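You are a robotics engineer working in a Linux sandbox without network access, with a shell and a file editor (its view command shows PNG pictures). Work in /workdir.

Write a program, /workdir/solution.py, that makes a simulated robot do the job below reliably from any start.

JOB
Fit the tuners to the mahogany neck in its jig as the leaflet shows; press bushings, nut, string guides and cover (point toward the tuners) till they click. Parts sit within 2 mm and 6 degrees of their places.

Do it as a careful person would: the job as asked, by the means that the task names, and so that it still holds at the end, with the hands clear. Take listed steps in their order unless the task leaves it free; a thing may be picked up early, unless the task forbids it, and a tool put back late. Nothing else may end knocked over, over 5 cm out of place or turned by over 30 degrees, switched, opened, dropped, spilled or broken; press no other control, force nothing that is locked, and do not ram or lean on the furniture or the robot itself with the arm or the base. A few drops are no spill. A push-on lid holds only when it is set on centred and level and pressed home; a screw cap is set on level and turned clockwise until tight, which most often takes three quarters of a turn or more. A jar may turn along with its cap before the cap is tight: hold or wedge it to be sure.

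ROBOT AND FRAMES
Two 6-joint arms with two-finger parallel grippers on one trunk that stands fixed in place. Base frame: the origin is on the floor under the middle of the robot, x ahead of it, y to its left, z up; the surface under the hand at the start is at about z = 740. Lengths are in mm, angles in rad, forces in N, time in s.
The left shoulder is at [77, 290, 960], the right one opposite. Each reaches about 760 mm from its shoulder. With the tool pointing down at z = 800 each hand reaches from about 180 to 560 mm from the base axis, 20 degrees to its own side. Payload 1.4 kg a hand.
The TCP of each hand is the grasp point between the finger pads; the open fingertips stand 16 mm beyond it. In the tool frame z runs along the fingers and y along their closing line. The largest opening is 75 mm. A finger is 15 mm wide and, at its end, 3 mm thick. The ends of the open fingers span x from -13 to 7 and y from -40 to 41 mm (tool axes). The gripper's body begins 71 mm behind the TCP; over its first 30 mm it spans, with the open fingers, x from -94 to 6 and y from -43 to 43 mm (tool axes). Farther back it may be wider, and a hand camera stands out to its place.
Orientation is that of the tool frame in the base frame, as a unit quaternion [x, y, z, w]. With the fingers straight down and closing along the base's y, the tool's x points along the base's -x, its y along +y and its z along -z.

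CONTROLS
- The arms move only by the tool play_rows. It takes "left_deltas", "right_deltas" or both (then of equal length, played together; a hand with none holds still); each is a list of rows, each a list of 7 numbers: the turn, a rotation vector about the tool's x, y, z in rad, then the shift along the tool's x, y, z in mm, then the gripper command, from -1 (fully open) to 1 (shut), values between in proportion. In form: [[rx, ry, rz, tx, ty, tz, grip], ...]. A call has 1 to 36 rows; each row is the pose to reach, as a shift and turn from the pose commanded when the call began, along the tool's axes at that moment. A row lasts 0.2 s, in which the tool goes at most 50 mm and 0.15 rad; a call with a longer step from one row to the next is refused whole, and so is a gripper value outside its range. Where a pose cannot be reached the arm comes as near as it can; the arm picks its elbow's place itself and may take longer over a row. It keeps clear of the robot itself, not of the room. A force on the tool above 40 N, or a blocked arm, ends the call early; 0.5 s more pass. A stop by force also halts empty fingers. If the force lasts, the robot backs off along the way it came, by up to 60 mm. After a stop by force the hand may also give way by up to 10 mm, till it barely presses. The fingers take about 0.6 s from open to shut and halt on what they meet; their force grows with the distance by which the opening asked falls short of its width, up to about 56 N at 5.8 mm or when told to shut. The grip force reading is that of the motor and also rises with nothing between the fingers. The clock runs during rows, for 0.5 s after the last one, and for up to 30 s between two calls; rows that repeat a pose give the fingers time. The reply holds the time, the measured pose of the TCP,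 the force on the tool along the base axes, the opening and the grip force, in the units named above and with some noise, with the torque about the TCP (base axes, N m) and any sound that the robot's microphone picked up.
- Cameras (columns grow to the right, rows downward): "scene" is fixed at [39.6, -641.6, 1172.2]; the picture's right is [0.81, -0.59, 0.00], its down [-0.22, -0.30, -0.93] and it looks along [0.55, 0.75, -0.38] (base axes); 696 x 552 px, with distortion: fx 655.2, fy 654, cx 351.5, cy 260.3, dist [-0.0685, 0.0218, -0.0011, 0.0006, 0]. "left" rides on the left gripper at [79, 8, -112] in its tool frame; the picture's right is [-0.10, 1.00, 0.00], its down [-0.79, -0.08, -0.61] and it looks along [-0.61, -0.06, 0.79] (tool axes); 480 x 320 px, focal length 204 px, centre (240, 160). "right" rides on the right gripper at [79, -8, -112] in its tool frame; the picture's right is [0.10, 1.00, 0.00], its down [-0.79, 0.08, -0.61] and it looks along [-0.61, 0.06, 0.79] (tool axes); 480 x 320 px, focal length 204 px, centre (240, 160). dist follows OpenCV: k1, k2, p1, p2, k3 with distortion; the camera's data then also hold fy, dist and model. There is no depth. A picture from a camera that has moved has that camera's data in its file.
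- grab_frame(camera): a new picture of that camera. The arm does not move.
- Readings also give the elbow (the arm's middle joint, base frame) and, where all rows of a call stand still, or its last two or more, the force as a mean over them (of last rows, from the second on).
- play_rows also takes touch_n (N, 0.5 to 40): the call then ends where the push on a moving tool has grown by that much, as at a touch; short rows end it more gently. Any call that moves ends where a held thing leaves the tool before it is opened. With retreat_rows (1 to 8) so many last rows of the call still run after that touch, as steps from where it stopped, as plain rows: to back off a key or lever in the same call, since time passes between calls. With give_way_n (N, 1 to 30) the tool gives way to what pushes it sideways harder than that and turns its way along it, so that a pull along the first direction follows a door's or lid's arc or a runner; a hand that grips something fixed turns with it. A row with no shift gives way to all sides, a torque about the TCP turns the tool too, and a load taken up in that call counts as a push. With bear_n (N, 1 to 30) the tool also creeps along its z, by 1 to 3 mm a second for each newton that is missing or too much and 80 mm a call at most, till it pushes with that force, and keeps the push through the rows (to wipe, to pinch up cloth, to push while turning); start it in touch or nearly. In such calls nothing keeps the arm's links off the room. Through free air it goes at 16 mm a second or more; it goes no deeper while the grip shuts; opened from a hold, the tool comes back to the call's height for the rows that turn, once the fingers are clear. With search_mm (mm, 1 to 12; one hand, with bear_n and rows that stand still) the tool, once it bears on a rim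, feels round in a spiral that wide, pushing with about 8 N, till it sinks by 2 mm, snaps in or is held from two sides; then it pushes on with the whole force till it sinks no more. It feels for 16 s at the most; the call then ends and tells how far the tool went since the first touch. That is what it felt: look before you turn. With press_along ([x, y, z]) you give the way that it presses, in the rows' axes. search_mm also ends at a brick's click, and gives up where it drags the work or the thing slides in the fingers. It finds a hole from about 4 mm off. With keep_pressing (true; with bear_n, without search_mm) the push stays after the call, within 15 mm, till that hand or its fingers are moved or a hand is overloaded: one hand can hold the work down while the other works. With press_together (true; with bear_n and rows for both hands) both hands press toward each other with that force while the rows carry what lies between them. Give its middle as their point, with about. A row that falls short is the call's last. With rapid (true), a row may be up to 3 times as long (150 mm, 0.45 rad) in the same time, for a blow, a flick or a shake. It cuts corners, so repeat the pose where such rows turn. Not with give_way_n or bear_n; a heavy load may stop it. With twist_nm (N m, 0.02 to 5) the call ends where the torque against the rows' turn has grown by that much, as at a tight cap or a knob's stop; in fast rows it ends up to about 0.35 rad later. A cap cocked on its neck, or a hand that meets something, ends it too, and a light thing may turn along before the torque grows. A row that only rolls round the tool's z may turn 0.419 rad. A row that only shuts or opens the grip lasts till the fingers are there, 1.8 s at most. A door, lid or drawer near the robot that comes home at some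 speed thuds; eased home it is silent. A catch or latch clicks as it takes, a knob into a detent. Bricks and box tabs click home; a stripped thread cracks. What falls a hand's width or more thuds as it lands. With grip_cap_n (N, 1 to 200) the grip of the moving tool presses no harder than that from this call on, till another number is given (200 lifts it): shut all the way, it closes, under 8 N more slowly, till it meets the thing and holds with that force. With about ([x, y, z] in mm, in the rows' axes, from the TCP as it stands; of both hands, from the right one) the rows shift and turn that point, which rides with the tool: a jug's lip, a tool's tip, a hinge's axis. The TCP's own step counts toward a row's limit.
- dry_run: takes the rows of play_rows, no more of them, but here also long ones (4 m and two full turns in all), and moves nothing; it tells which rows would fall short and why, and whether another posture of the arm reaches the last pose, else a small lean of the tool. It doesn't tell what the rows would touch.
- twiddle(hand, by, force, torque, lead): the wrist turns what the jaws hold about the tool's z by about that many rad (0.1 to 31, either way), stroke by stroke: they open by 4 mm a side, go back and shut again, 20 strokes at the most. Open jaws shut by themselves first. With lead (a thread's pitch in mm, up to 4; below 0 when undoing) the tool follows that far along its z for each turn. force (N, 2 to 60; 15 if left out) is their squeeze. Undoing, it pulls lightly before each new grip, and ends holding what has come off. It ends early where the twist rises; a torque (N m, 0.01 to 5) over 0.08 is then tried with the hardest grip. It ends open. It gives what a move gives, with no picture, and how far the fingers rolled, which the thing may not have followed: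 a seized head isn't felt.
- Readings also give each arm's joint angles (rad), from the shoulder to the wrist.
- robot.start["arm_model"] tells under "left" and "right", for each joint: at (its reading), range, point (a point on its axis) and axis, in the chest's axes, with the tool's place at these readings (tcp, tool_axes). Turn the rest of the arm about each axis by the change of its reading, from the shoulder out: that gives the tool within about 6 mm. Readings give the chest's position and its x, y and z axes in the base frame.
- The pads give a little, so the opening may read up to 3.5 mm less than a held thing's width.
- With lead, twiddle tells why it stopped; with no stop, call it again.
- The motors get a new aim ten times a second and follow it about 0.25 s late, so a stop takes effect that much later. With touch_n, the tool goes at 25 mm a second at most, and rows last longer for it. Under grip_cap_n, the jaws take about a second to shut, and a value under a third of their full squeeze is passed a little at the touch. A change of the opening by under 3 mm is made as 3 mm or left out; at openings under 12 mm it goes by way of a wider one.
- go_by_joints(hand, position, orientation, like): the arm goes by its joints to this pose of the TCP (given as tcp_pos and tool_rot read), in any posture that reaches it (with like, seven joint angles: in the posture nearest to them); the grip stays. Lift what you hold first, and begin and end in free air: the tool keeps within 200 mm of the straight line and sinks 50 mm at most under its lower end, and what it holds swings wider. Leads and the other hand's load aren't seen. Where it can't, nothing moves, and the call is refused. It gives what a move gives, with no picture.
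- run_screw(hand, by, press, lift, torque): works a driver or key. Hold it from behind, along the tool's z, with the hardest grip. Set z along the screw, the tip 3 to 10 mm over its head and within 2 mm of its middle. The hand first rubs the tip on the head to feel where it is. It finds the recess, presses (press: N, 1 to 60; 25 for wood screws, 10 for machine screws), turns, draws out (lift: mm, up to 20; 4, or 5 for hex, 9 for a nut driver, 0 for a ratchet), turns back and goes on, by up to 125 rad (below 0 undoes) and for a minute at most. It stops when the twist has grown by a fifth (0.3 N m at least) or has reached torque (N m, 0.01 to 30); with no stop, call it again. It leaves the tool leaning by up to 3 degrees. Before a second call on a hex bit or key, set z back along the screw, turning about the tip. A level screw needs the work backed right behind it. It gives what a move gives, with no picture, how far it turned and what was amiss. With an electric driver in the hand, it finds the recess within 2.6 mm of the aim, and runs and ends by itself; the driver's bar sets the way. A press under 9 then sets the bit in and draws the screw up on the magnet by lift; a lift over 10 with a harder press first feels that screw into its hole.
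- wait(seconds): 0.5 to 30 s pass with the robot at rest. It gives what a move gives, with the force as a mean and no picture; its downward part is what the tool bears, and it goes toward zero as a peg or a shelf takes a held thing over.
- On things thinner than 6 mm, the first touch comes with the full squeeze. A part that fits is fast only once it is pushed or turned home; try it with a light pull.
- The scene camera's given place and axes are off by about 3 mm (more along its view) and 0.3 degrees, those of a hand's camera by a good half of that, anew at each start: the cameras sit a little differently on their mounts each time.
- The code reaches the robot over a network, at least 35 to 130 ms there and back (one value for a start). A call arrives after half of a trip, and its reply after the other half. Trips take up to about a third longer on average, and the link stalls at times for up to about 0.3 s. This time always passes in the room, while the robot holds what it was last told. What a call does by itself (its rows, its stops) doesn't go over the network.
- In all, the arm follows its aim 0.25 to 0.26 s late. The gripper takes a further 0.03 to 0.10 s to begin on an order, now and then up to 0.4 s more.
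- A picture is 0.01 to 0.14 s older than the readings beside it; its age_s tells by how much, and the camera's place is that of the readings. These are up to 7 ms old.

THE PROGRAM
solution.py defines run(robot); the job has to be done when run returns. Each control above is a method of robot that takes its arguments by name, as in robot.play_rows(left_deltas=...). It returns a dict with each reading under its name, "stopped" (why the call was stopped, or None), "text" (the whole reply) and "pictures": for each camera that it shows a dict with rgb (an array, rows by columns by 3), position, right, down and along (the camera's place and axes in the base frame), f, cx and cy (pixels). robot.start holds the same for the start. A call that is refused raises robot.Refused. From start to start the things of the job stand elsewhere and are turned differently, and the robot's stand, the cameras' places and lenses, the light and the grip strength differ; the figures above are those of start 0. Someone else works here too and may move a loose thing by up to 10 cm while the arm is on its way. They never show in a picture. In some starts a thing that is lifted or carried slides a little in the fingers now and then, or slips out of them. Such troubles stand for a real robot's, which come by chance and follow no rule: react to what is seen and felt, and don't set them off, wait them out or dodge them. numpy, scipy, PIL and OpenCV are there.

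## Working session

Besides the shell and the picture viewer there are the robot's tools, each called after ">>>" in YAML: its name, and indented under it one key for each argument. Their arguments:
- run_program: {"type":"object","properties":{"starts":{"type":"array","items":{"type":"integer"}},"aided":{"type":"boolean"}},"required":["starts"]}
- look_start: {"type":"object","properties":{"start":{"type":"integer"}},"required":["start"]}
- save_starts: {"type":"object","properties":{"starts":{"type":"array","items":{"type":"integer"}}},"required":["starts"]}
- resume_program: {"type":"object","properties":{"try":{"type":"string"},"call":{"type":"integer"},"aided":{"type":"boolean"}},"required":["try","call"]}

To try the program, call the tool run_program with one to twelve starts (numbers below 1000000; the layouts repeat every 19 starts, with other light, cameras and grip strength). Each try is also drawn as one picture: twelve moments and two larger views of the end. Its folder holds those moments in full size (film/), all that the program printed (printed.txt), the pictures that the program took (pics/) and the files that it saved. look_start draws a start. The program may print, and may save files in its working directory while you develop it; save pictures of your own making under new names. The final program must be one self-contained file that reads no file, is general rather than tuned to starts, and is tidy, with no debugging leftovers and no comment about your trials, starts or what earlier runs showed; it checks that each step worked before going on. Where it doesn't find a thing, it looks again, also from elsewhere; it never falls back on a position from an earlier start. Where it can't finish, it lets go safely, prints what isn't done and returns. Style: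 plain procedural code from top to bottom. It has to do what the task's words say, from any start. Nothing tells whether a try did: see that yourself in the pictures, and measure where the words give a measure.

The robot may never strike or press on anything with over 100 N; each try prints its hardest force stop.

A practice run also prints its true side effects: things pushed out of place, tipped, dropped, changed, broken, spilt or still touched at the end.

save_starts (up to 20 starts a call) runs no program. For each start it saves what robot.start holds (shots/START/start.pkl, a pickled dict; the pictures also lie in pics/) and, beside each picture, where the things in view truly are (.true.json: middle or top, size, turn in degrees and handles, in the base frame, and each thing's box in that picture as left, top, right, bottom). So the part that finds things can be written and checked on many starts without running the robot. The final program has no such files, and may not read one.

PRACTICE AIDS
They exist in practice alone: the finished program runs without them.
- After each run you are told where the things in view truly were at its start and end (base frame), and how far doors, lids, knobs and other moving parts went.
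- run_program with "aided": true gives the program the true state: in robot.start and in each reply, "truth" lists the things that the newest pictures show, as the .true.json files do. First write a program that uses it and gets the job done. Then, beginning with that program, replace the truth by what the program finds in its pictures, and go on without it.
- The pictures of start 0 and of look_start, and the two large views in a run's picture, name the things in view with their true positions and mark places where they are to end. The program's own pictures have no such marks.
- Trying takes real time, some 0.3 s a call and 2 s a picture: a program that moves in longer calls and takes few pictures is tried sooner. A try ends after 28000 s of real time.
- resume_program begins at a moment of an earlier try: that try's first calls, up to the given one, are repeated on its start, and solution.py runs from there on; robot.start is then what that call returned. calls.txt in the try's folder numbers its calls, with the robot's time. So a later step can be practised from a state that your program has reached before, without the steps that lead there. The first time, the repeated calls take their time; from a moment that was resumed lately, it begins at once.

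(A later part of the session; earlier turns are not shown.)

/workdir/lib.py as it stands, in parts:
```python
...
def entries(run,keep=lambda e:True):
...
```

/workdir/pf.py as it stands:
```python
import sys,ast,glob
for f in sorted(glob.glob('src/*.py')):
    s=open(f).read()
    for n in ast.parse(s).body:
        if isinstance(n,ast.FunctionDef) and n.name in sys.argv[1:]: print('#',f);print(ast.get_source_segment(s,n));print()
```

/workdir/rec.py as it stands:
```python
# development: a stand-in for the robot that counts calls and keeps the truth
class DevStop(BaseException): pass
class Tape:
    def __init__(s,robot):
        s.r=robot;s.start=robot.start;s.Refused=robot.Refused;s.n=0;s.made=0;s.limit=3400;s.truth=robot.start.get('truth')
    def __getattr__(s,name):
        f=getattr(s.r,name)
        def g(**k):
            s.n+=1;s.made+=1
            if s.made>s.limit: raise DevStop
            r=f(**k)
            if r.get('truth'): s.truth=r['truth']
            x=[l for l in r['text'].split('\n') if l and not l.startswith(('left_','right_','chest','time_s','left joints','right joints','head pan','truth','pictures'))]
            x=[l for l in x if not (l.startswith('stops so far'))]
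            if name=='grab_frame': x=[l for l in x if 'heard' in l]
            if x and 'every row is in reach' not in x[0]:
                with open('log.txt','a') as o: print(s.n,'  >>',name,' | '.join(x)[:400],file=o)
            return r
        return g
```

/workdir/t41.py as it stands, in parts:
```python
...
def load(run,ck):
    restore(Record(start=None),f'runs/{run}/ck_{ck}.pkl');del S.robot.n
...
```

>>> run_program:
  starts: [1013,1014,1015,1016,1017,1018,1019]

```text
start 1013: the program ran to its end; ended at 2431 s after 2018 calls; force stops 0; side effects: none; picture: runs/106_start1013/film.png
truly, at the start (base frame, mm): mahogany neck middle [637.0, 226.0, 777.0], turned -88.0 degrees; bass side tuner middle [367.0, -136.0, 767.0], turned -55.0 degrees; bass side tuner middle [428.0, -150.0, 767.0], turned -5.0 degrees; bass side tuner middle [655.0, -163.0, 758.0], turned 1.0 degrees; treble side tuner middle [420.0, -268.0, 767.0], turned -87.0 degrees; treble side tuner middle [494.0, -230.0, 767.0], turned 107.0 degrees; treble side tuner middle [577.0, -268.0, 767.0], turned -101.0 degrees; tuner bushing middle [362.0, 175.0, 753.0], turned -90.0 degrees; tuner bushing middle [362.0, 127.0, 753.0], turned -90.0 degrees; tuner bushing middle [392.0, 245.0, 746.0], turned 68.0 degrees; tuner bushing middle [330.0, 45.0, 746.0], turned 157.0 degrees; tuner bushing middle [352.0, 96.0, 753.0], turned 174.0 degrees; tuner bushing middle [380.0, 42.0, 753.0], turned -178.0 degrees; bone nut middle [326.0, 418.0, 745.0], turned 178.0 degrees; truss rod cover middle [395.0, 320.0, 749.0], turned -7.0 degrees; string guide middle [397.0, 157.0, 744.0], turned -73.0 degrees
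truly, at the end (base frame, mm): mahogany neck middle [494.0, 221.0, 783.0], turned -90.0 degrees; fittings board middle [356.0, 171.0, 748.0], turned -90.0 degrees; neck jig middle [492.0, 222.0, 755.0], turned -90.0 degrees; tuner board middle [480.0, -196.0, 744.0], turned -91.0 degrees
string guide 2: the guide isn't in the fingers as it should be
string guide 2: the guide has slid in the fingers
All parts are fitted.

start 1014: the program ran to its end; ended at 2661 s after 1940 calls; force stops 0; side effects: none; picture: runs/106_start1014/film.png
truly, at the start (base frame, mm): mahogany neck middle [552.0, 97.0, 777.0], turned -90.0 degrees; bass side tuner middle [429.0, -355.0, 767.0], turned 26.0 degrees; bass side tuner middle [445.0, -268.0, 767.0], turned -90.0 degrees; bass side tuner middle [587.0, -279.0, 767.0], turned -86.0 degrees; treble side tuner middle [341.0, -383.0, 763.0], turned -34.0 degrees; treble side tuner middle [600.0, -367.0, 761.0], turned -96.0 degrees; treble side tuner middle [523.0, -360.0, 767.0], turned -94.0 degrees; tuner bushing middle [321.0, 22.0, 753.0], turned -73.0 degrees; tuner bushing middle [348.0, 276.0, 744.0], turned -100.0 degrees; tuner bushing middle [333.0, 200.0, 746.0], turned 96.0 degrees; tuner bushing middle [306.0, 104.0, 753.0], turned -16.0 degrees; tuner bushing middle [292.0, -30.0, 753.0], turned -3.0 degrees; tuner bushing middle [342.0, -45.0, 744.0], turned -114.0 degrees; bone nut middle [327.0, 342.0, 742.0], turned -102.0 degrees; truss rod cover middle [281.0, 218.0, 754.0], turned -108.0 degrees; string guide middle [280.0, 58.0, 753.0], turned 69.0 degrees
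truly, at the end (base frame, mm): mahogany neck middle [443.0, 121.0, 783.0], turned -90.0 degrees; bass side tuner middle [479.0, -80.0, 777.0], turned -90.0 degrees; bass side tuner middle [478.0, -160.0, 777.0], turned -90.0 degrees; bass side tuner middle [478.0, -120.0, 777.0], turned -90.0 degrees; treble side tuner middle [407.0, -120.0, 777.0], turned 90.0 degrees; treble side tuner middle [407.0, -80.0, 777.0], turned 90.0 degrees; treble side tuner middle [407.0, -160.0, 777.0], turned 90.0 degrees; tuner bushing middle [464.0, -116.0, 783.0], turned -93.0 degrees; tuner bushing middle [464.0, -76.0, 783.0], turned 136.0 degrees; tuner bushing middle [422.0, -116.0, 783.0], turned 49.0 degrees; tuner bushing middle [422.0, -76.0, 783.0], turned 98.0 degrees; tuner bushing middle [422.0, -156.0, 783.0], turned 88.0 degrees; tuner bushing middle [464.0, -156.0, 783.0], turned -131.0 degrees; bone nut middle [443.0, -13.0, 795.0], turned -90.0 degrees; truss rod cover middle [443.0, -43.0, 783.0], turned -90.0 degrees; string guide middle [424.0, -46.0, 786.0], turned 134.0 degrees
bushing 4: the bushing isn't in the fingers as it should be
the nut: the nut won't go into its slot
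string guide 1: the guide has slid in the fingers
All parts are fitted.

start 1015: the program ran to its end; ended at 2825 s after 2191 calls; force stops 2, the hardest at 40 N; side effects: none; picture: runs/106_start1015/film.png
truly, at the start (base frame, mm): mahogany neck middle [520.0, 232.0, 777.0], turned -91.0 degrees; bass side tuner middle [242.0, -202.0, 762.0], turned 14.0 degrees; bass side tuner middle [330.0, -279.0, 767.0], turned -101.0 degrees; bass side tuner middle [550.0, -129.0, 758.0], turned -74.0 degrees; treble side tuner middle [323.0, -180.0, 767.0], turned 8.0 degrees; treble side tuner middle [408.0, -267.0, 767.0], turned 46.0 degrees; treble side tuner middle [519.0, -283.0, 767.0], turned -175.0 degrees; tuner bushing middle [272.0, 174.0, 753.0], turned 101.0 degrees; tuner bushing middle [278.0, -17.0, 753.0], turned 31.0 degrees; tuner bushing middle [268.0, 140.0, 753.0], turned -176.0 degrees; tuner bushing middle [238.0, 100.0, 753.0], turned -116.0 degrees; tuner bushing middle [253.0, -92.0, 746.0], turned 68.0 degrees; tuner bushing middle [238.0, 243.0, 753.0], turned -8.0 degrees; bone nut middle [234.0, 412.0, 751.0], turned 159.0 degrees; truss rod cover middle [287.0, 221.0, 751.0], turned 173.0 degrees; string guide middle [258.0, 275.0, 758.0], turned -89.0 degrees
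truly, at the end (base frame, mm): mahogany neck middle [394.0, 220.0, 783.0], turned -90.0 degrees; bass side tuner middle [429.0, -20.0, 777.0], turned -90.0 degrees; bass side tuner middle [429.0, 20.0, 777.0], turned -90.0 degrees; bass side tuner middle [430.0, -60.0, 777.0], turned -90.0 degrees; treble side tuner middle [358.0, -60.0, 777.0], turned 90.0 degrees; treble side tuner middle [358.0, -20.0, 777.0], turned 90.0 degrees; treble side tuner middle [358.0, 20.0, 777.0], turned 90.0 degrees; tuner bushing middle [373.0, -17.0, 783.0], turned 150.0 degrees; tuner bushing middle [415.0, -57.0, 783.0], turned -36.0 degrees; tuner bushing middle [415.0, -17.0, 783.0], turned 4.0 degrees; tuner bushing middle [373.0, -57.0, 783.0], turned -135.0 degrees; tuner bushing middle [373.0, 23.0, 783.0], turned -84.0 degrees; tuner bushing middle [415.0, 23.0, 783.0], turned -74.0 degrees; bone nut middle [394.0, 87.0, 795.0], turned -90.0 degrees; truss rod cover middle [394.0, 56.0, 783.0], turned -89.0 degrees; string guide middle [413.0, 53.0, 786.0], turned -13.0 degrees
finding the things: the left fingers don't stand out in the picture
bushing 2: the bushing won't go into its place
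string guide 1: the guide doesn't sit in its place
All parts are fitted.

start 1016: the program ran to its end; ended at 2641 s after 2187 calls; force stops 0; side effects: none; picture: runs/106_start1016/film.png
truly, at the start (base frame, mm): mahogany neck middle [661.0, 160.0, 777.0], turned -90.0 degrees; bass side tuner middle [462.0, -184.0, 767.0], turned 70.0 degrees; bass side tuner middle [542.0, -219.0, 767.0], turned -95.0 degrees; bass side tuner middle [638.0, -206.0, 767.0], turned -46.0 degrees; treble side tuner middle [459.0, -293.0, 767.0], turned -35.0 degrees; treble side tuner middle [555.0, -275.0, 767.0], turned -175.0 degrees; treble side tuner middle [626.0, -357.0, 762.0], turned -155.0 degrees; tuner bushing middle [418.0, 195.0, 753.0], turned 150.0 degrees; tuner bushing middle [406.0, 226.0, 754.0], turned 86.0 degrees; tuner bushing middle [409.0, 115.0, 753.0], turned 93.0 degrees; tuner bushing middle [435.0, -25.0, 753.0], turned 5.0 degrees; tuner bushing middle [394.0, -24.0, 753.0], turned -77.0 degrees; tuner bushing middle [398.0, -80.0, 753.0], turned 77.0 degrees; bone nut middle [387.0, 370.0, 751.0], turned -179.0 degrees; truss rod cover middle [441.0, 280.0, 751.0], turned 140.0 degrees; string guide middle [449.0, 164.0, 748.0], turned 16.0 degrees
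truly, at the end (base frame, mm): mahogany neck middle [543.0, 171.0, 783.0], turned -90.0 degrees; bass side tuner middle [579.0, -69.0, 777.0], turned -90.0 degrees; bass side tuner middle [579.0, -109.0, 777.0], turned -90.0 degrees; bass side tuner middle [579.0, -29.0, 777.0], turned -90.0 degrees; treble side tuner middle [507.0, -69.0, 777.0], turned 90.0 degrees; treble side tuner middle [507.0, -109.0, 777.0], turned 90.0 degrees; treble side tuner middle [507.0, -29.0, 777.0], turned 90.0 degrees; tuner bushing middle [564.0, -26.0, 783.0], turned 60.0 degrees; tuner bushing middle [522.0, -26.0, 783.0], turned 104.0 degrees; tuner bushing middle [522.0, -66.0, 783.0], turned 89.0 degrees; tuner bushing middle [564.0, -106.0, 783.0], turned 42.0 degrees; tuner bushing middle [564.0, -66.0, 783.0], turned -94.0 degrees; tuner bushing middle [522.0, -106.0, 783.0], turned -88.0 degrees; bone nut middle [543.0, 37.0, 795.0], turned -90.0 degrees; truss rod cover middle [543.0, 7.0, 783.0], turned -90.0 degrees; string guide middle [562.0, 4.0, 786.0], turned -133.0 degrees
bushing 5: the bushing has slid in the fingers
bushing 5: the bushing isn't to be seen where it should be in the fingers
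bushing 5: the bushing isn't to be seen where it should be in the fingers
string guide 2: the guide won't go into its place
All parts are fitted.

start 1017: the program ran to its end; ended at 2205 s after 1701 calls; force stops 0; side effects: none; picture: runs/106_start1017/film.png
truly, at the start (base frame, mm): mahogany neck middle [586.0, 200.0, 777.0], turned -91.0 degrees; bass side tuner middle [353.0, -155.0, 767.0], turned -130.0 degrees; bass side tuner middle [454.0, -129.0, 767.0], turned 85.0 degrees; bass side tuner middle [547.0, -187.0, 767.0], turned 145.0 degrees; treble side tuner middle [366.0, -300.0, 762.0], turned -165.0 degrees; treble side tuner middle [435.0, -275.0, 767.0], turned -166.0 degrees; treble side tuner middle [528.0, -287.0, 766.0], turned -59.0 degrees; tuner bushing middle [300.0, 267.0, 753.0], turned 89.0 degrees; tuner bushing middle [292.0, 128.0, 753.0], turned -172.0 degrees; tuner bushing middle [344.0, 229.0, 744.0], turned -86.0 degrees; tuner bushing middle [346.0, -18.0, 744.0], turned 37.0 degrees; tuner bushing middle [292.0, -84.0, 753.0], turned 143.0 degrees; tuner bushing middle [277.0, -29.0, 744.0], turned 160.0 degrees; bone nut middle [353.0, 394.0, 742.0], turned -57.0 degrees; truss rod cover middle [278.0, 316.0, 745.0], turned -70.0 degrees; string guide middle [349.0, 345.0, 744.0], turned 59.0 degrees
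truly, at the end (base frame, mm): mahogany neck middle [444.0, 222.0, 783.0], turned -90.0 degrees; bass side tuner middle [479.0, -19.0, 777.0], turned -90.0 degrees; bass side tuner middle [479.0, -59.0, 777.0], turned -90.0 degrees; bass side tuner middle [479.0, 21.0, 777.0], turned -90.0 degrees; treble side tuner middle [407.0, -19.0, 777.0], turned 90.0 degrees; treble side tuner middle [407.0, -59.0, 777.0], turned 90.0 degrees; treble side tuner middle [407.0, 21.0, 777.0], turned 90.0 degrees; tuner bushing middle [422.0, 25.0, 783.0], turned -93.0 degrees; tuner bushing middle [422.0, -15.0, 783.0], turned -180.0 degrees; tuner bushing middle [464.0, 25.0, 783.0], turned -119.0 degrees; tuner bushing middle [464.0, -55.0, 783.0], turned 61.0 degrees; tuner bushing middle [422.0, -55.0, 783.0], turned -43.0 degrees; tuner bushing middle [464.0, -15.0, 783.0], turned 83.0 degrees; bone nut middle [444.0, 88.0, 795.0], turned 90.0 degrees; truss rod cover middle [443.0, 58.0, 783.0], turned -89.0 degrees; string guide middle [424.0, 55.0, 786.0], turned -61.0 degrees
a tuner: the near tuner doesn't sit in its place
All parts are fitted.

start 1018: the program ran to its end; ended at 2814 s after 2298 calls; force stops 0; side effects: none; picture: runs/106_start1018/film.png
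truly, at the start (base frame, mm): mahogany neck middle [663.0, 280.0, 777.0], turned -91.0 degrees; bass side tuner middle [455.0, -77.0, 768.0], turned -142.0 degrees; bass side tuner middle [699.0, -177.0, 762.0], turned -53.0 degrees; bass side tuner middle [690.0, -73.0, 762.0], turned 129.0 degrees; treble side tuner middle [394.0, -170.0, 762.0], turned 158.0 degrees; treble side tuner middle [602.0, -188.0, 767.0], turned 72.0 degrees; treble side tuner middle [495.0, -252.0, 762.0], turned -173.0 degrees; tuner bushing middle [443.0, 77.0, 747.0], turned 66.0 degrees; tuner bushing middle [413.0, 179.0, 753.0], turned -90.0 degrees; tuner bushing middle [431.0, -17.0, 753.0], turned -40.0 degrees; tuner bushing middle [421.0, 298.0, 753.0], turned 178.0 degrees; tuner bushing middle [379.0, -5.0, 744.0], turned 31.0 degrees; tuner bushing middle [380.0, 63.0, 744.0], turned -143.0 degrees; bone nut middle [463.0, 392.0, 742.0], turned 126.0 degrees; truss rod cover middle [397.0, 352.0, 754.0], turned 79.0 degrees; string guide middle [452.0, 226.0, 748.0], turned -22.0 degrees
truly, at the end (base frame, mm): mahogany neck middle [543.0, 270.0, 783.0], turned -90.0 degrees; bass side tuner middle [579.0, -10.0, 777.0], turned -90.0 degrees; bass side tuner middle [579.0, 30.0, 777.0], turned -90.0 degrees; bass side tuner middle [579.0, 70.0, 777.0], turned -90.0 degrees; treble side tuner middle [507.0, -10.0, 777.0], turned 90.0 degrees; treble side tuner middle [507.0, 30.0, 777.0], turned 90.0 degrees; treble side tuner middle [507.0, 70.0, 777.0], turned 90.0 degrees; tuner bushing middle [564.0, 33.0, 783.0], turned 10.0 degrees; tuner bushing middle [522.0, 33.0, 783.0], turned 105.0 degrees; tuner bushing middle [564.0, -7.0, 783.0], turned -57.0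 degrees; tuner bushing middle [564.0, 73.0, 783.0], turned -124.0 degrees; tuner bushing middle [522.0, -7.0, 783.0], turned 82.0 degrees; tuner bushing middle [522.0, 73.0, 783.0], turned 78.0 degrees; bone nut middle [543.0, 137.0, 795.0], turned 90.0 degrees; truss rod cover middle [543.0, 106.0, 783.0], turned -90.0 degrees; string guide middle [524.0, 103.0, 786.0], turned 149.0 degrees
a tuner: the far tuner won't go into its place
a tuner: the fingers don't get round the near tuner
bushing 3: the bushing isn't in the fingers as it should be
string guide 1: the guide isn't in the fingers as it should be
All parts are fitted.

start 1019: the program ran to its end; ended at 2536 s after 2089 calls; force stops 0; side effects: none; picture: runs/106_start1019/film.png
truly, at the start (base frame, mm): mahogany neck middle [665.0, 224.0, 777.0], turned -90.0 degrees; bass side tuner middle [446.0, -208.0, 767.0], turned -90.0 degrees; bass side tuner middle [524.0, -192.0, 767.0], turned 110.0 degrees; bass side tuner middle [672.0, -152.0, 765.0], turned 37.0 degrees; treble side tuner middle [390.0, -263.0, 762.0], turned 78.0 degrees; treble side tuner middle [488.0, -277.0, 767.0], turned -41.0 degrees; treble side tuner middle [673.0, -221.0, 767.0], turned -41.0 degrees; tuner bushing middle [400.0, 191.0, 753.0], turned -18.0 degrees; tuner bushing middle [417.0, 253.0, 753.0], turned 31.0 degrees; tuner bushing middle [431.0, 2.0, 753.0], turned 59.0 degrees; tuner bushing middle [412.0, 31.0, 753.0], turned -90.0 degrees; tuner bushing middle [376.0, 153.0, 744.0], turned 12.0 degrees; tuner bushing middle [382.0, 241.0, 746.0], turned 76.0 degrees; bone nut middle [424.0, 404.0, 751.0], turned -8.0 degrees; truss rod cover middle [412.0, 339.0, 754.0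], turned -90.0 degrees; string guide middle [444.0, 81.0, 744.0], turned -159.0 degrees
truly, at the end (base frame, mm): mahogany neck middle [544.0, 222.0, 783.0], turned -90.0 degrees; bass side tuner middle [580.0, 21.0, 777.0], turned -90.0 degrees; bass side tuner middle [580.0, -59.0, 777.0], turned -90.0 degrees; bass side tuner middle [580.0, -19.0, 777.0], turned -90.0 degrees; treble side tuner middle [508.0, -19.0, 777.0], turned 90.0 degrees; treble side tuner middle [508.0, 21.0, 777.0], turned 90.0 degrees; treble side tuner middle [508.0, -59.0, 777.0], turned 90.0 degrees; tuner bushing middle [523.0, -15.0, 783.0], turned 131.0 degrees; tuner bushing middle [565.0, 24.0, 783.0], turned 86.0 degrees; tuner bushing middle [523.0, -55.0, 783.0], turned -89.0 degrees; tuner bushing middle [565.0, -16.0, 783.0], turned 37.0 degrees; tuner bushing middle [523.0, 25.0, 783.0], turned 171.0 degrees; bone nut middle [544.0, 88.0, 795.0], turned 90.0 degrees; truss rod cover middle [544.0, 57.0, 783.0], turned -90.0 degrees; string guide middle [525.0, 55.0, 786.0], turned 75.0 degrees; fittings board middle [413.0, 169.0, 748.0], turned -90.0 degrees
bushing 2: the bushing isn't in the fingers as it should be
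bushing 4: the bushing doesn't sit in its place
bushing 6: the bushing has slid in the fingers
string guide 1: the guide has slid in the fingers
All parts are fitted.
```

```bash
cd /workdir && cat fin2.py && python fin2.py 106; ls runs/106_start1013 runs/106_start1013/film
```

```text
# close crop of the head in the last pictures that show it: python fin2.py RUNNO
import sys,glob,os,cv2,numpy as np
rows=[]
for r in sorted(glob.glob(f'runs/{sys.argv[1]}_start*')):
    fs=sorted(glob.glob(r+'/pics/*.png'),key=lambda f:int(os.path.basename(f).split('_')[0]))
    fs=[f for f in fs if 'scene' not in f][-6:]
    ims=[]
    for f in fs:
        im=cv2.imread(f);g=np.clip(im*(110/max(im.mean(),40)),0,255).astype('uint8')
        b,gr,rd=[g[...,i].astype(float) for i in range(3)]
        m=((rd>1.55*gr)&(rd>60)&(rd>1.7*b)).astype('uint8')
        m=cv2.morphologyEx(m,cv2.MORPH_OPEN,np.ones((5,5),'uint8'))
        n,l,st,c=cv2.connectedComponentsWithStats(m)
        if n<2: continue
        k=1+st[1:,4].argmax()
        x,y=np.clip(c[k],[130,100],[350,220]).astype(int)
        crop=cv2.resize(g[y-100:y+100,x-130:x+130],None,fx=1.85,fy=1.85,interpolation=cv2.INTER_CUBIC)
        cv2.putText(crop,r.split('start')[1]+' '+os.path.basename(f),(4,14),0,0.5,(0,255,255),1)
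        ims.append((st[k,4],crop))
    ims.sort(key=lambda t:-t[0])
    rows+= [i for _,i in ims[:2]]
while len(rows)%4: rows.append(np.zeros_like(rows[0]))
cv2.imwrite('v/a.png',np.vstack([np.hstack(rows[i:i+4]) for i in range(0,len(rows),4)]))
runs/106_start1013:
calls.txt
film
film.png
pics
printed.txt
solution.py

runs/106_start1013/film:
00_0s.png
01_47s.png
02_144s.png
03_228s.png
04_355s.png
05_543s.png
06_825s.png
07_1020s.png
08_1260s.png
09_1551s.png
10_2013s.png
11_2431s.png
```

View /workdir/v/a.png

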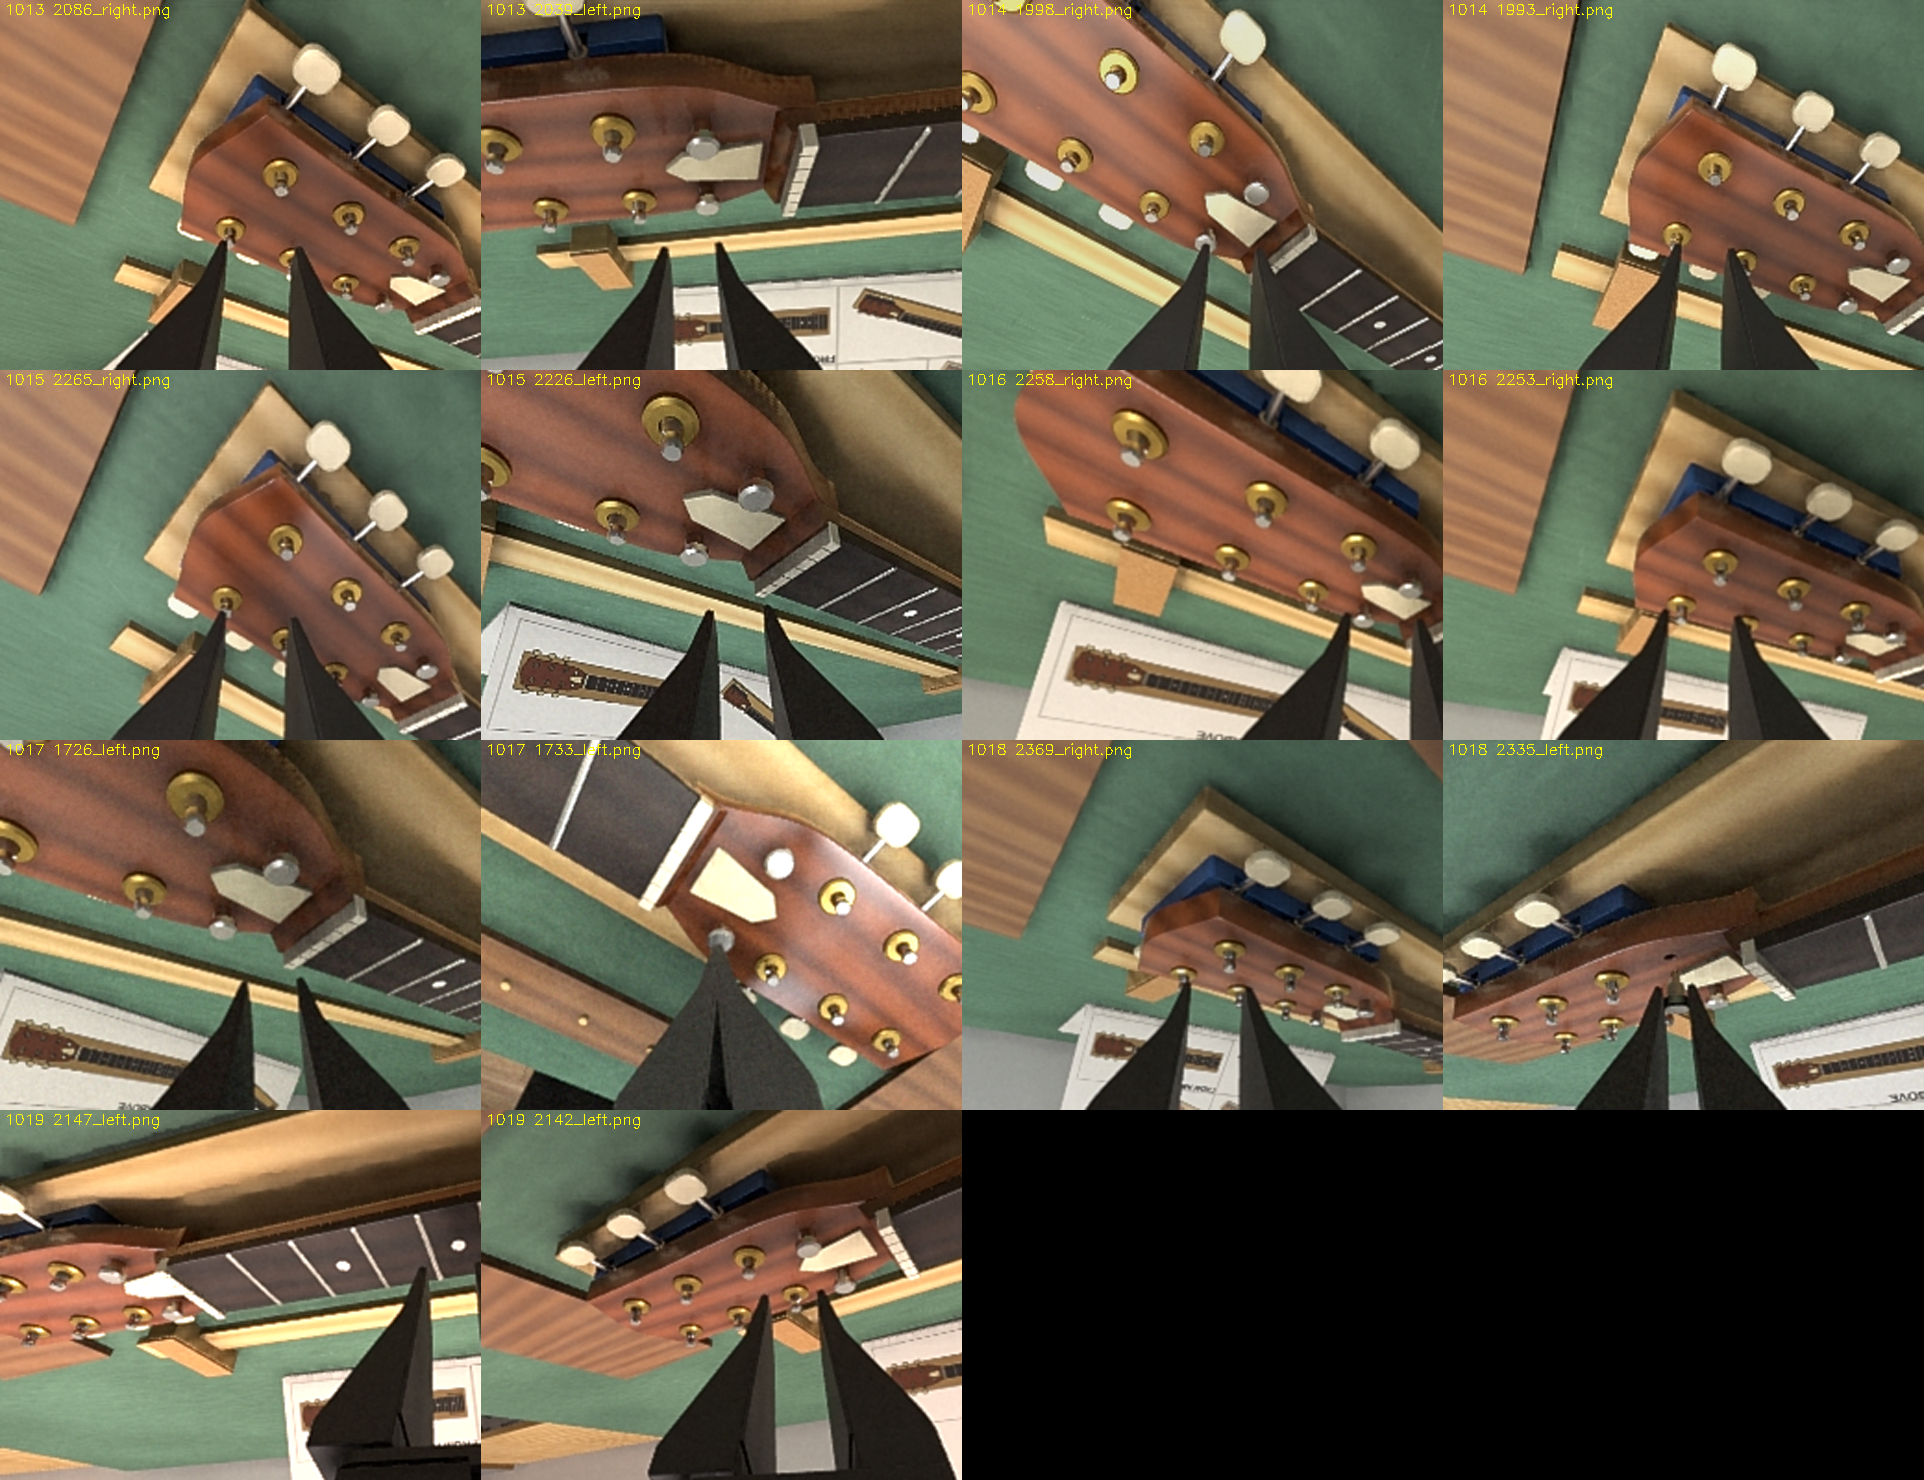

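View /workdir/runs/106_start1013/film.png

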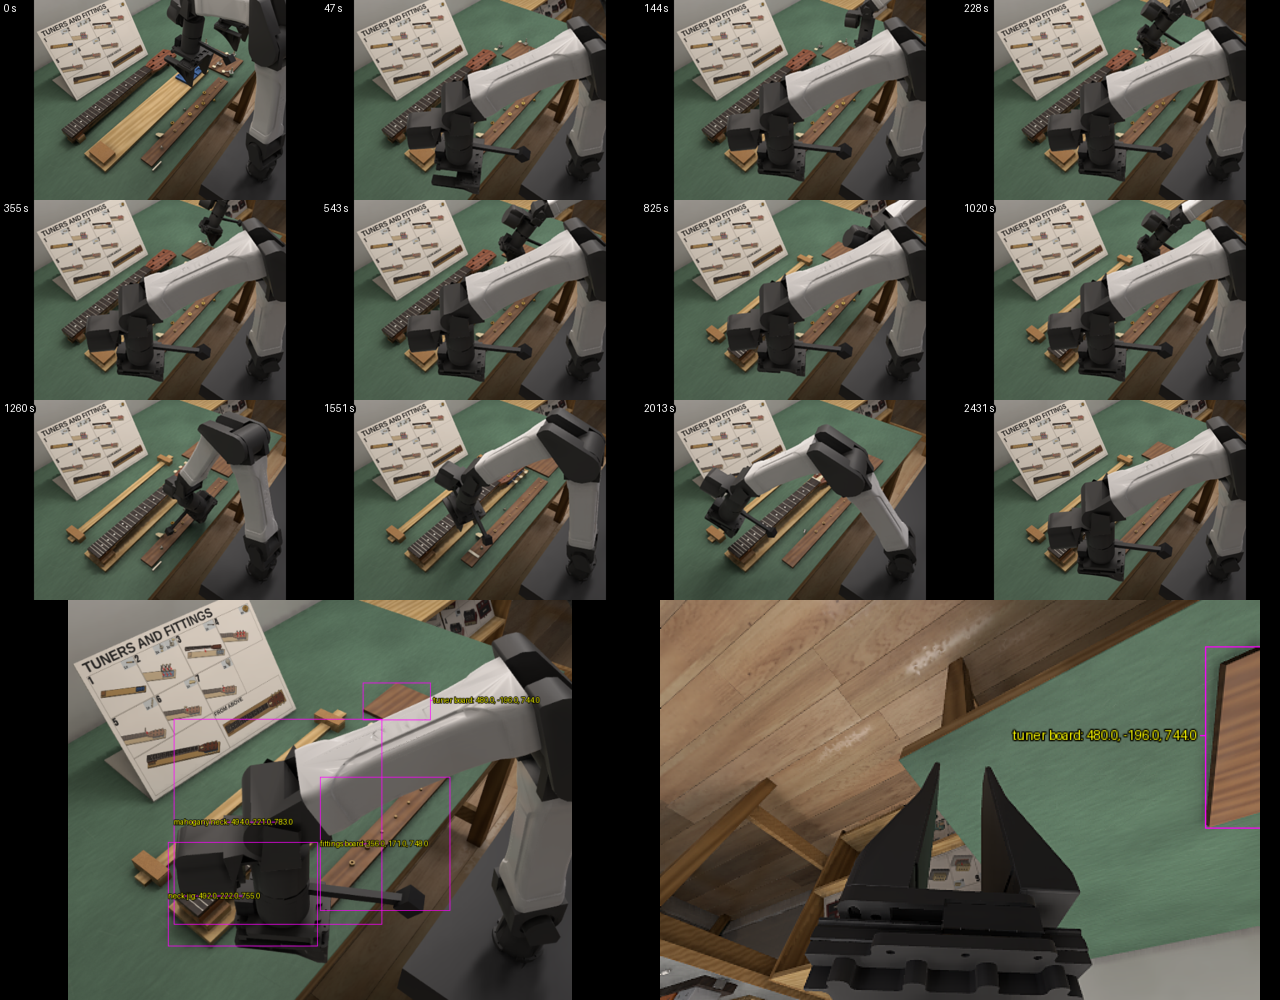

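```bash
cd /workdir && python - <<'E'
import json,glob
for s in range(19):
    seen={}
    for f in glob.glob(f'shots/{s}/pics/*.true.json'):
        d=json.load(open(f))
        L=d if isinstance(d,list) else d.get('things',d)
        for t in L:
            if isinstance(t,dict) and 'jig' in t.get('name',''): seen=t
    print(s,{k:v for k,v in seen.items() if k!='box'})
E
grep -l "neck jig" runs/*/printed.txt | head; tail -3 runs/106_start1013/calls.txt
```

```text
0 {}
1 {}
2 {}
3 {}
4 {}
5 {}
6 {}
7 {}
8 {}
9 {}
10 {}
11 {}
12 {}
13 {}
14 {}
15 {}
16 {}
17 {}
18 {}
2016 2426.2 s grab_frame
2017 2427.0 s play_rows
2018 2431.4 s play_rows
```

```bash
cd /workdir && python pf.py neck_goal neck_offsets neck_is_down neck_is_on_posts check_neck note_neck_in_place work see_jig lower_neck release_neck park
```

```text
# src/e_motion.py
def park(hand):
    if length(S.arm[hand].reading[:3, 3] - PARKED[hand][:3, 3]) > 60 and not S.arm[hand].held:
        rise(hand)
        sweep(hand, shifted(PARKED[hand], -S.origin))

# src/j_neck.py
def neck_goal(lift=0.0):
    return S.body["jig"] @ pose(position=(0, POST_OFFSET, NECK_LEVEL + lift))

# src/j_neck.py
def neck_offsets(goal):
    """How far the neck's head, its middle and its heel are from where this pose has them."""
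    points = np.outer([0, NECK_BALANCE, NECK_END], Y)
    return apply(S.body["neck"], points) - apply(goal, points)

# src/j_neck.py
def neck_is_down(across=1.3):
    """Whether the neck lies true; the margin kept for errors of measurement shrinks with each setback."""
    (head, middle, _), across = neck_offsets(neck_goal()), min(across + 0.2 * S.setbacks, 1.9)
    return max(length(head[:2]), length(middle[:2])) < across and max(abs(head[2]), abs(middle[2])) < 1.5

# src/j_neck.py
def neck_is_on_posts():
    head = neck_offsets(neck_goal())[0]
    return length(head[:2]) < 4 and head[2] < POST_TOP - NECK_LEVEL - 3.5

# src/j_neck.py
def release_neck(frame):
    """Lets the neck down the last bit to this pose, and takes the hand off it."""
    steer_neck(shifted(frame, -Z))
    S.body["neck"] = frame
    bear("left", 0.0)
    leave_neck()

# src/j_neck.py
def lower_neck():
    """Steers the carried neck, watched by the right camera, over the posts and down on them."""
    clear, waited = POST_TOP - NECK_LEVEL, 0
    travel("right", viewpoint("right", neck_goal(clear + 10)[:3, 3], 200, steepness=17 * DEG)[0], np.inf)
    for _ in range(90):
        see_carried_neck(HANDS)
        head, middle, heel = neck_offsets(neck_goal())
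        astray = max(length(head[:2]), abs(middle[0]) / 1.4) - 0.1 * waited
        if neck_is_on_posts():
            lift = max(head[2] - 9, 3)
            if head[2] < 5.5 and heel[2] < 6 and astray < 0.6:
                return
        elif astray < (0.9 if head[2] > clear + 1.5 else 1.6) and head[2] < clear + 7 and middle[2] > clear - 1.5:
            lift, waited = clear - 7, -1
        else:
            lift = clear + 4
        waited += lift in (3, clear + 4) or waited < 0
        steer_neck(neck_goal(lift))
    raise Setback("the neck won't go down over the posts")

# src/k_fit.py
def note_neck_in_place():
    """Drops the landmarks that the neck now hides, and takes the tuners to stand in its holes."""
    S.marks = S.marks[(S.marks[:, 16] != list(BODY_STATE).index("jig")) | (S.marks[:, 2] <= 760)]
    for part in S.parts:
        if part.fitted:
            x, y = min(POSTS, key=lambda post: length(part.frame[:2, 3] - on_neck(*post, 0)[:2, 3]))
            part.frame[:2, 3] = on_neck(x, y, 0)[:2, 3]
    S.clicks = 0

# src/z_run.py
def see_jig():
    """Finds the jig again, which may have been dragged a little; what stands in it has gone along."""
    before = S.body["jig"]
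    for _ in range(3):
        known = S.body["jig"]
        disturb("jig", [0, 0, 0.02, 6, 6, 0], 240 * Y, ["neck"] if neck_is_on_posts() else [])
        views = overview(apply(known, np.outer([-50, 30, 490], Y))[:, :2], 250, 30.0)
        if neck_is_on_posts() and sum(view.neck_matches for view in views) < 60:
            seat = inverse(S.body["neck"]) @ S.body["jig"]
            see_neck()
            if abs(S.body["neck"][2, 3] - NECK_LEVEL) < 2:
                S.body["jig"] = S.body["neck"] @ seat
        note("jig", moved=twist_between(known, S.body["jig"]))
        if length(twist_between(known, S.body["jig"])[3:]) < 3:
            break
    for part in S.parts:
        if part.fitted or part.lodged:
            part.frame = S.body["jig"] @ inverse(before) @ part.frame

# src/z_run.py
def check_neck():
    """Sets the neck straight again if the pressing has shifted it."""
    see_neck()
    note("final", off=list(neck_offsets(neck_goal())))
    if not neck_is_down(1.8):
        mount_neck()

# src/z_run.py
def work():
    try:
        for step in STEPS[S.done:]:
            accomplish(*step)
            S.done += 1
            checkpoint(step[0])
        print("All parts are fitted.")
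    except Defeat:
        print("Not done:", ", ".join(step[0] for step in STEPS[S.done:]))
    withdraw()
```

```bash
cd /workdir && ls shots/6 shots/6/pics; head -c 900 shots/6/pics/*scene*.true.json; echo; cat t11.py; cat mk.py; grep -n "def trf" -A14 src/*.py
```

```text
shots/6:
pics
start.pkl

shots/6/pics:
000_left.json
000_left.png
000_left.true.json
000_right.json
000_right.png
000_right.true.json
000_scene.json
000_scene.png
000_scene.true.json
{"time_s": 0.0, "things": [{"name": "mahogany neck", "centre": [637.0, 226.0, 777.0], "size": [618.0, 78.0, 27.0], "yaw": -88.0, "tilt": 0, "foot_top_z": [764.0, 791.0], "box": [307, 195, 492, 319]}, {"name": "bass side tuner", "centre": [367.0, -136.0, 767.0], "size": [27.0, 50.0, 37.0], "yaw": -55.0, "tilt": 0, "foot_top_z": [749.0, 786.0], "box": [290, 395, 330, 431]}, {"name": "bass side tuner", "centre": [428.0, -150.0, 767.0], "size": [27.0, 50.0, 37.0], "yaw": -5.0, "tilt": 0, "foot_top_z": [749.0, 786.0], "box": [353, 385, 382, 420]}, {"name": "bass side tuner", "centre": [655.0, -163.0, 758.0], "size": [27.0, 50.0, 37.0], "yaw": 1.0, "tilt": 0, "foot_top_z": [740.0, 777.0], "box": [507, 337, 541, 368]}, {"name": "treble side tuner", "centre": [420.0, -268.0, 767.0], "size": [27.0, 50.0, 37.0], "yaw": -87.0, "tilt": 0, "foot_top_z": [749.0, 786.0], "box": [396, 449, 442, 488]}, {
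import sys;from lib import *
run=sys.argv[1];lo=int(sys.argv[2]);hi=int(sys.argv[3]);step=int(sys.argv[4]) if len(sys.argv)>4 else 1
import json
for k,e in enumerate(entries(run,lambda e:lo<=e['call']<=hi and e['what'] in('carried','neck'))):
    T={t['name']:t for t in e['truth']}
    if k==0: print(T.get('mahogany neck'),T.get('neck jig'));
    if k%step: continue
    n=T.get('mahogany neck');tn=[t for t in e['truth'] if 'side tuner' in t['name']]
    c=np.mean([t['centre'] for t in tn],0) if len(tn)==6 else np.full(3,np.nan)
    N=inverse(e['body']['jig'])@e['body']['neck'];m=apply(N,np.array([[0,236.6,13.]]))[0]
    print(e['call'],'est',m.round(1),np.degrees(turn_of(N)).round(1),'true',n and n['centre'],n and n.get('tilt'),n and n.get('yaw',n.get('turned')),'tuners',c.round(1),[t.get('tilt') for t in tn])
# mk.py CHECKPOINT|- 'body' : writes an experiment as solution.py
import sys,textwrap
ck=sys.argv[1];body=sys.stdin.read()
open('/workdir/solution.py','w').write('''import os;os.environ['OMP_NUM_THREADS']='1';os.environ['OPENBLAS_NUM_THREADS']='1'
import sys;sys.path.insert(0,'/workdir')
from lib import *
from rec import Tape,DevStop
def run(robot):
    robot=Tape(robot);t0=time.time()
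    try:
        %s
%s
    except (Setback,DevStop) as e: print('STOP',repr(e))
    finally: savelog();print(robot.n,'%%.0fs'%%(time.time()-t0))
'''%("begin(robot)" if ck=='-' else "restore(robot,'/workdir/runs/%s.pkl')"%ck,textwrap.indent(body,' '*8)))
```

```bash
cd /workdir && cat > n13.py <<'E'
import sys,glob;from lib import *
rs=sorted(glob.glob('runs/08[0-9]_start*')+glob.glob('runs/09[0-9]_start*')+glob.glob('runs/07[4-9]_start*'))
for r in rs:
    run=r.split('/')[1]
    try: es=entries(run,lambda e:e['what'] in('final','neck'))
    except Exception as x: continue
    fi=[k for k,e in enumerate(es) if e['what']=='final']
    if not fi: continue
    out=[]
    first=[e for e in es if e['what']=='neck' and abs(e['off'][0][0])<5]
    e=es[fi[0]];T={t['name']:t for t in e['truth']} if e.get('truth') else {}
    n=T.get('mahogany neck');j=T.get('neck jig')
    tn=[t for t in e.get('truth') or [] if 'side tuner' in t['name']]
    print(run,'mounted',[round(float(f['off'][1][0]),1) for f in first],'final',np.round(e['off'][0][:2],1),np.round(e['off'][1][:2],1),'true',n and n['centre'][:2],j and j['centre'][:2],np.mean([t['centre'][0] for t in tn]).round(1) if len(tn)==6 else '')
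E
time python n13.py 2>&1 | tail -60
```

```text
Traceback (most recent call last):
  File "/workdir/n13.py", line 11, in <module>
    e=es[fi[0]];T={t['name']:t for t in e['truth']} if e.get('truth') else {}
      ~~^^^^^^^
TypeError: 'generator' object is not subscriptable
real	0m2.843s
user	0m2.681s
sys	0m0.266s
```

```bash
cd /workdir && sed -i "s/try: es=entries(run,lambda e:e\['what'\] in('final','neck'))/try: es=[{k:e.get(k) for k in ('what','off','truth')} for e in entries(run,lambda e:e['what'] in('final','neck'))]/" n13.py && time timeout 200 python n13.py 2>&1 | tail -60
```

```text
080_start106 mounted [0.7, 0.3] final [0.  0.1] [0.3 0.1] true [543.0, 271.0] None 543.0
080_start108 mounted [2.0, 2.3, 0.7, 0.7] final [0.3 0.4] [0.7 0.4] true [543.0, 221.0] None 542.5
080_start109 mounted [0.9, 0.6] final [-0.1 -0.8] [ 0.6 -0.8] true [543.0, 220.0] None 543.0
080_start111 mounted [1.5, 1.5, 0.2, -0.1] final [-0.1 -0.9] [-0.1 -0.9] true [542.0, 170.0] None 542.0
080_start118 mounted [0.7, 0.9] final [ 0.6 -0.8] [ 0.9 -0.8] true [393.0, 221.0] None 392.5
080_start136 mounted [0.9, 1.0] final [0.2 0.2] [1.  0.2] true [443.0, 221.0] None 442.5
080_start139 mounted [0.4, -0.4] final [-0.9 -0.1] [-0.4 -0.1] true [492.0, 221.0] None 492.0
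086_start114 mounted [0.5, 0.8] final [0.5 0.2] [0.8 0.2] true [493.0, 222.0] None 493.0
086_start115 mounted [0.9, 1.1] final [0.7 0.1] [1.1 0.1] true [393.0, 271.0] None 393.0
086_start121 mounted [0.7, 1.5] final [0.8 0.5] [1.5 0.5] true [444.0, 121.0] None 443.0
086_start123 mounted [-0.7, -0.4] final [-0.1 -0.2] [-0.4 -0.2] true [542.0, 171.0] None 542.8
086_start124 mounted [0.4, 0.7] final [ 0.2 -0.5] [ 0.7 -0.5] true [443.0, 221.0] None 442.3
086_start126 mounted [0.1, -0.3] final [-0.7  0.1] [-0.3  0.1] true [542.0, 221.0] None 542.3
086_start129 mounted [-0.0, 0.5] final [0.9 0.4] [0.5 0.4] true [393.0, 71.0] None 393.0
092_start208 mounted [0.6, 0.9] final [ 0.5 -0.6] [ 0.9 -0.6] true [443.0, 221.0] None 442.8
092_start210 mounted [0.3, 1.5] final [ 0.6 -0.7] [ 1.5 -0.7] true [394.0, 271.0] None 393.0
092_start211 mounted [-0.2, 1.0] final [0.8 1.1] [1.  1.1] true [343.0, 72.0] None 342.5
092_start212 mounted [0.6, 0.6] final [-0.3 -0.3] [ 0.6 -0.3] true [443.0, 221.0] None 442.0
092_start213 mounted [0.5, 0.5] final [ 0.2 -0.5] [ 0.5 -0.5] true [393.0, 221.0] None 393.0
092_start214 mounted [0.4, 0.7] final [0.6 0. ] [0.7 0. ] true [443.0, 121.0] None 442.7
real	0m6.903s
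user	0m4.130s
sys	0m0.909s
```

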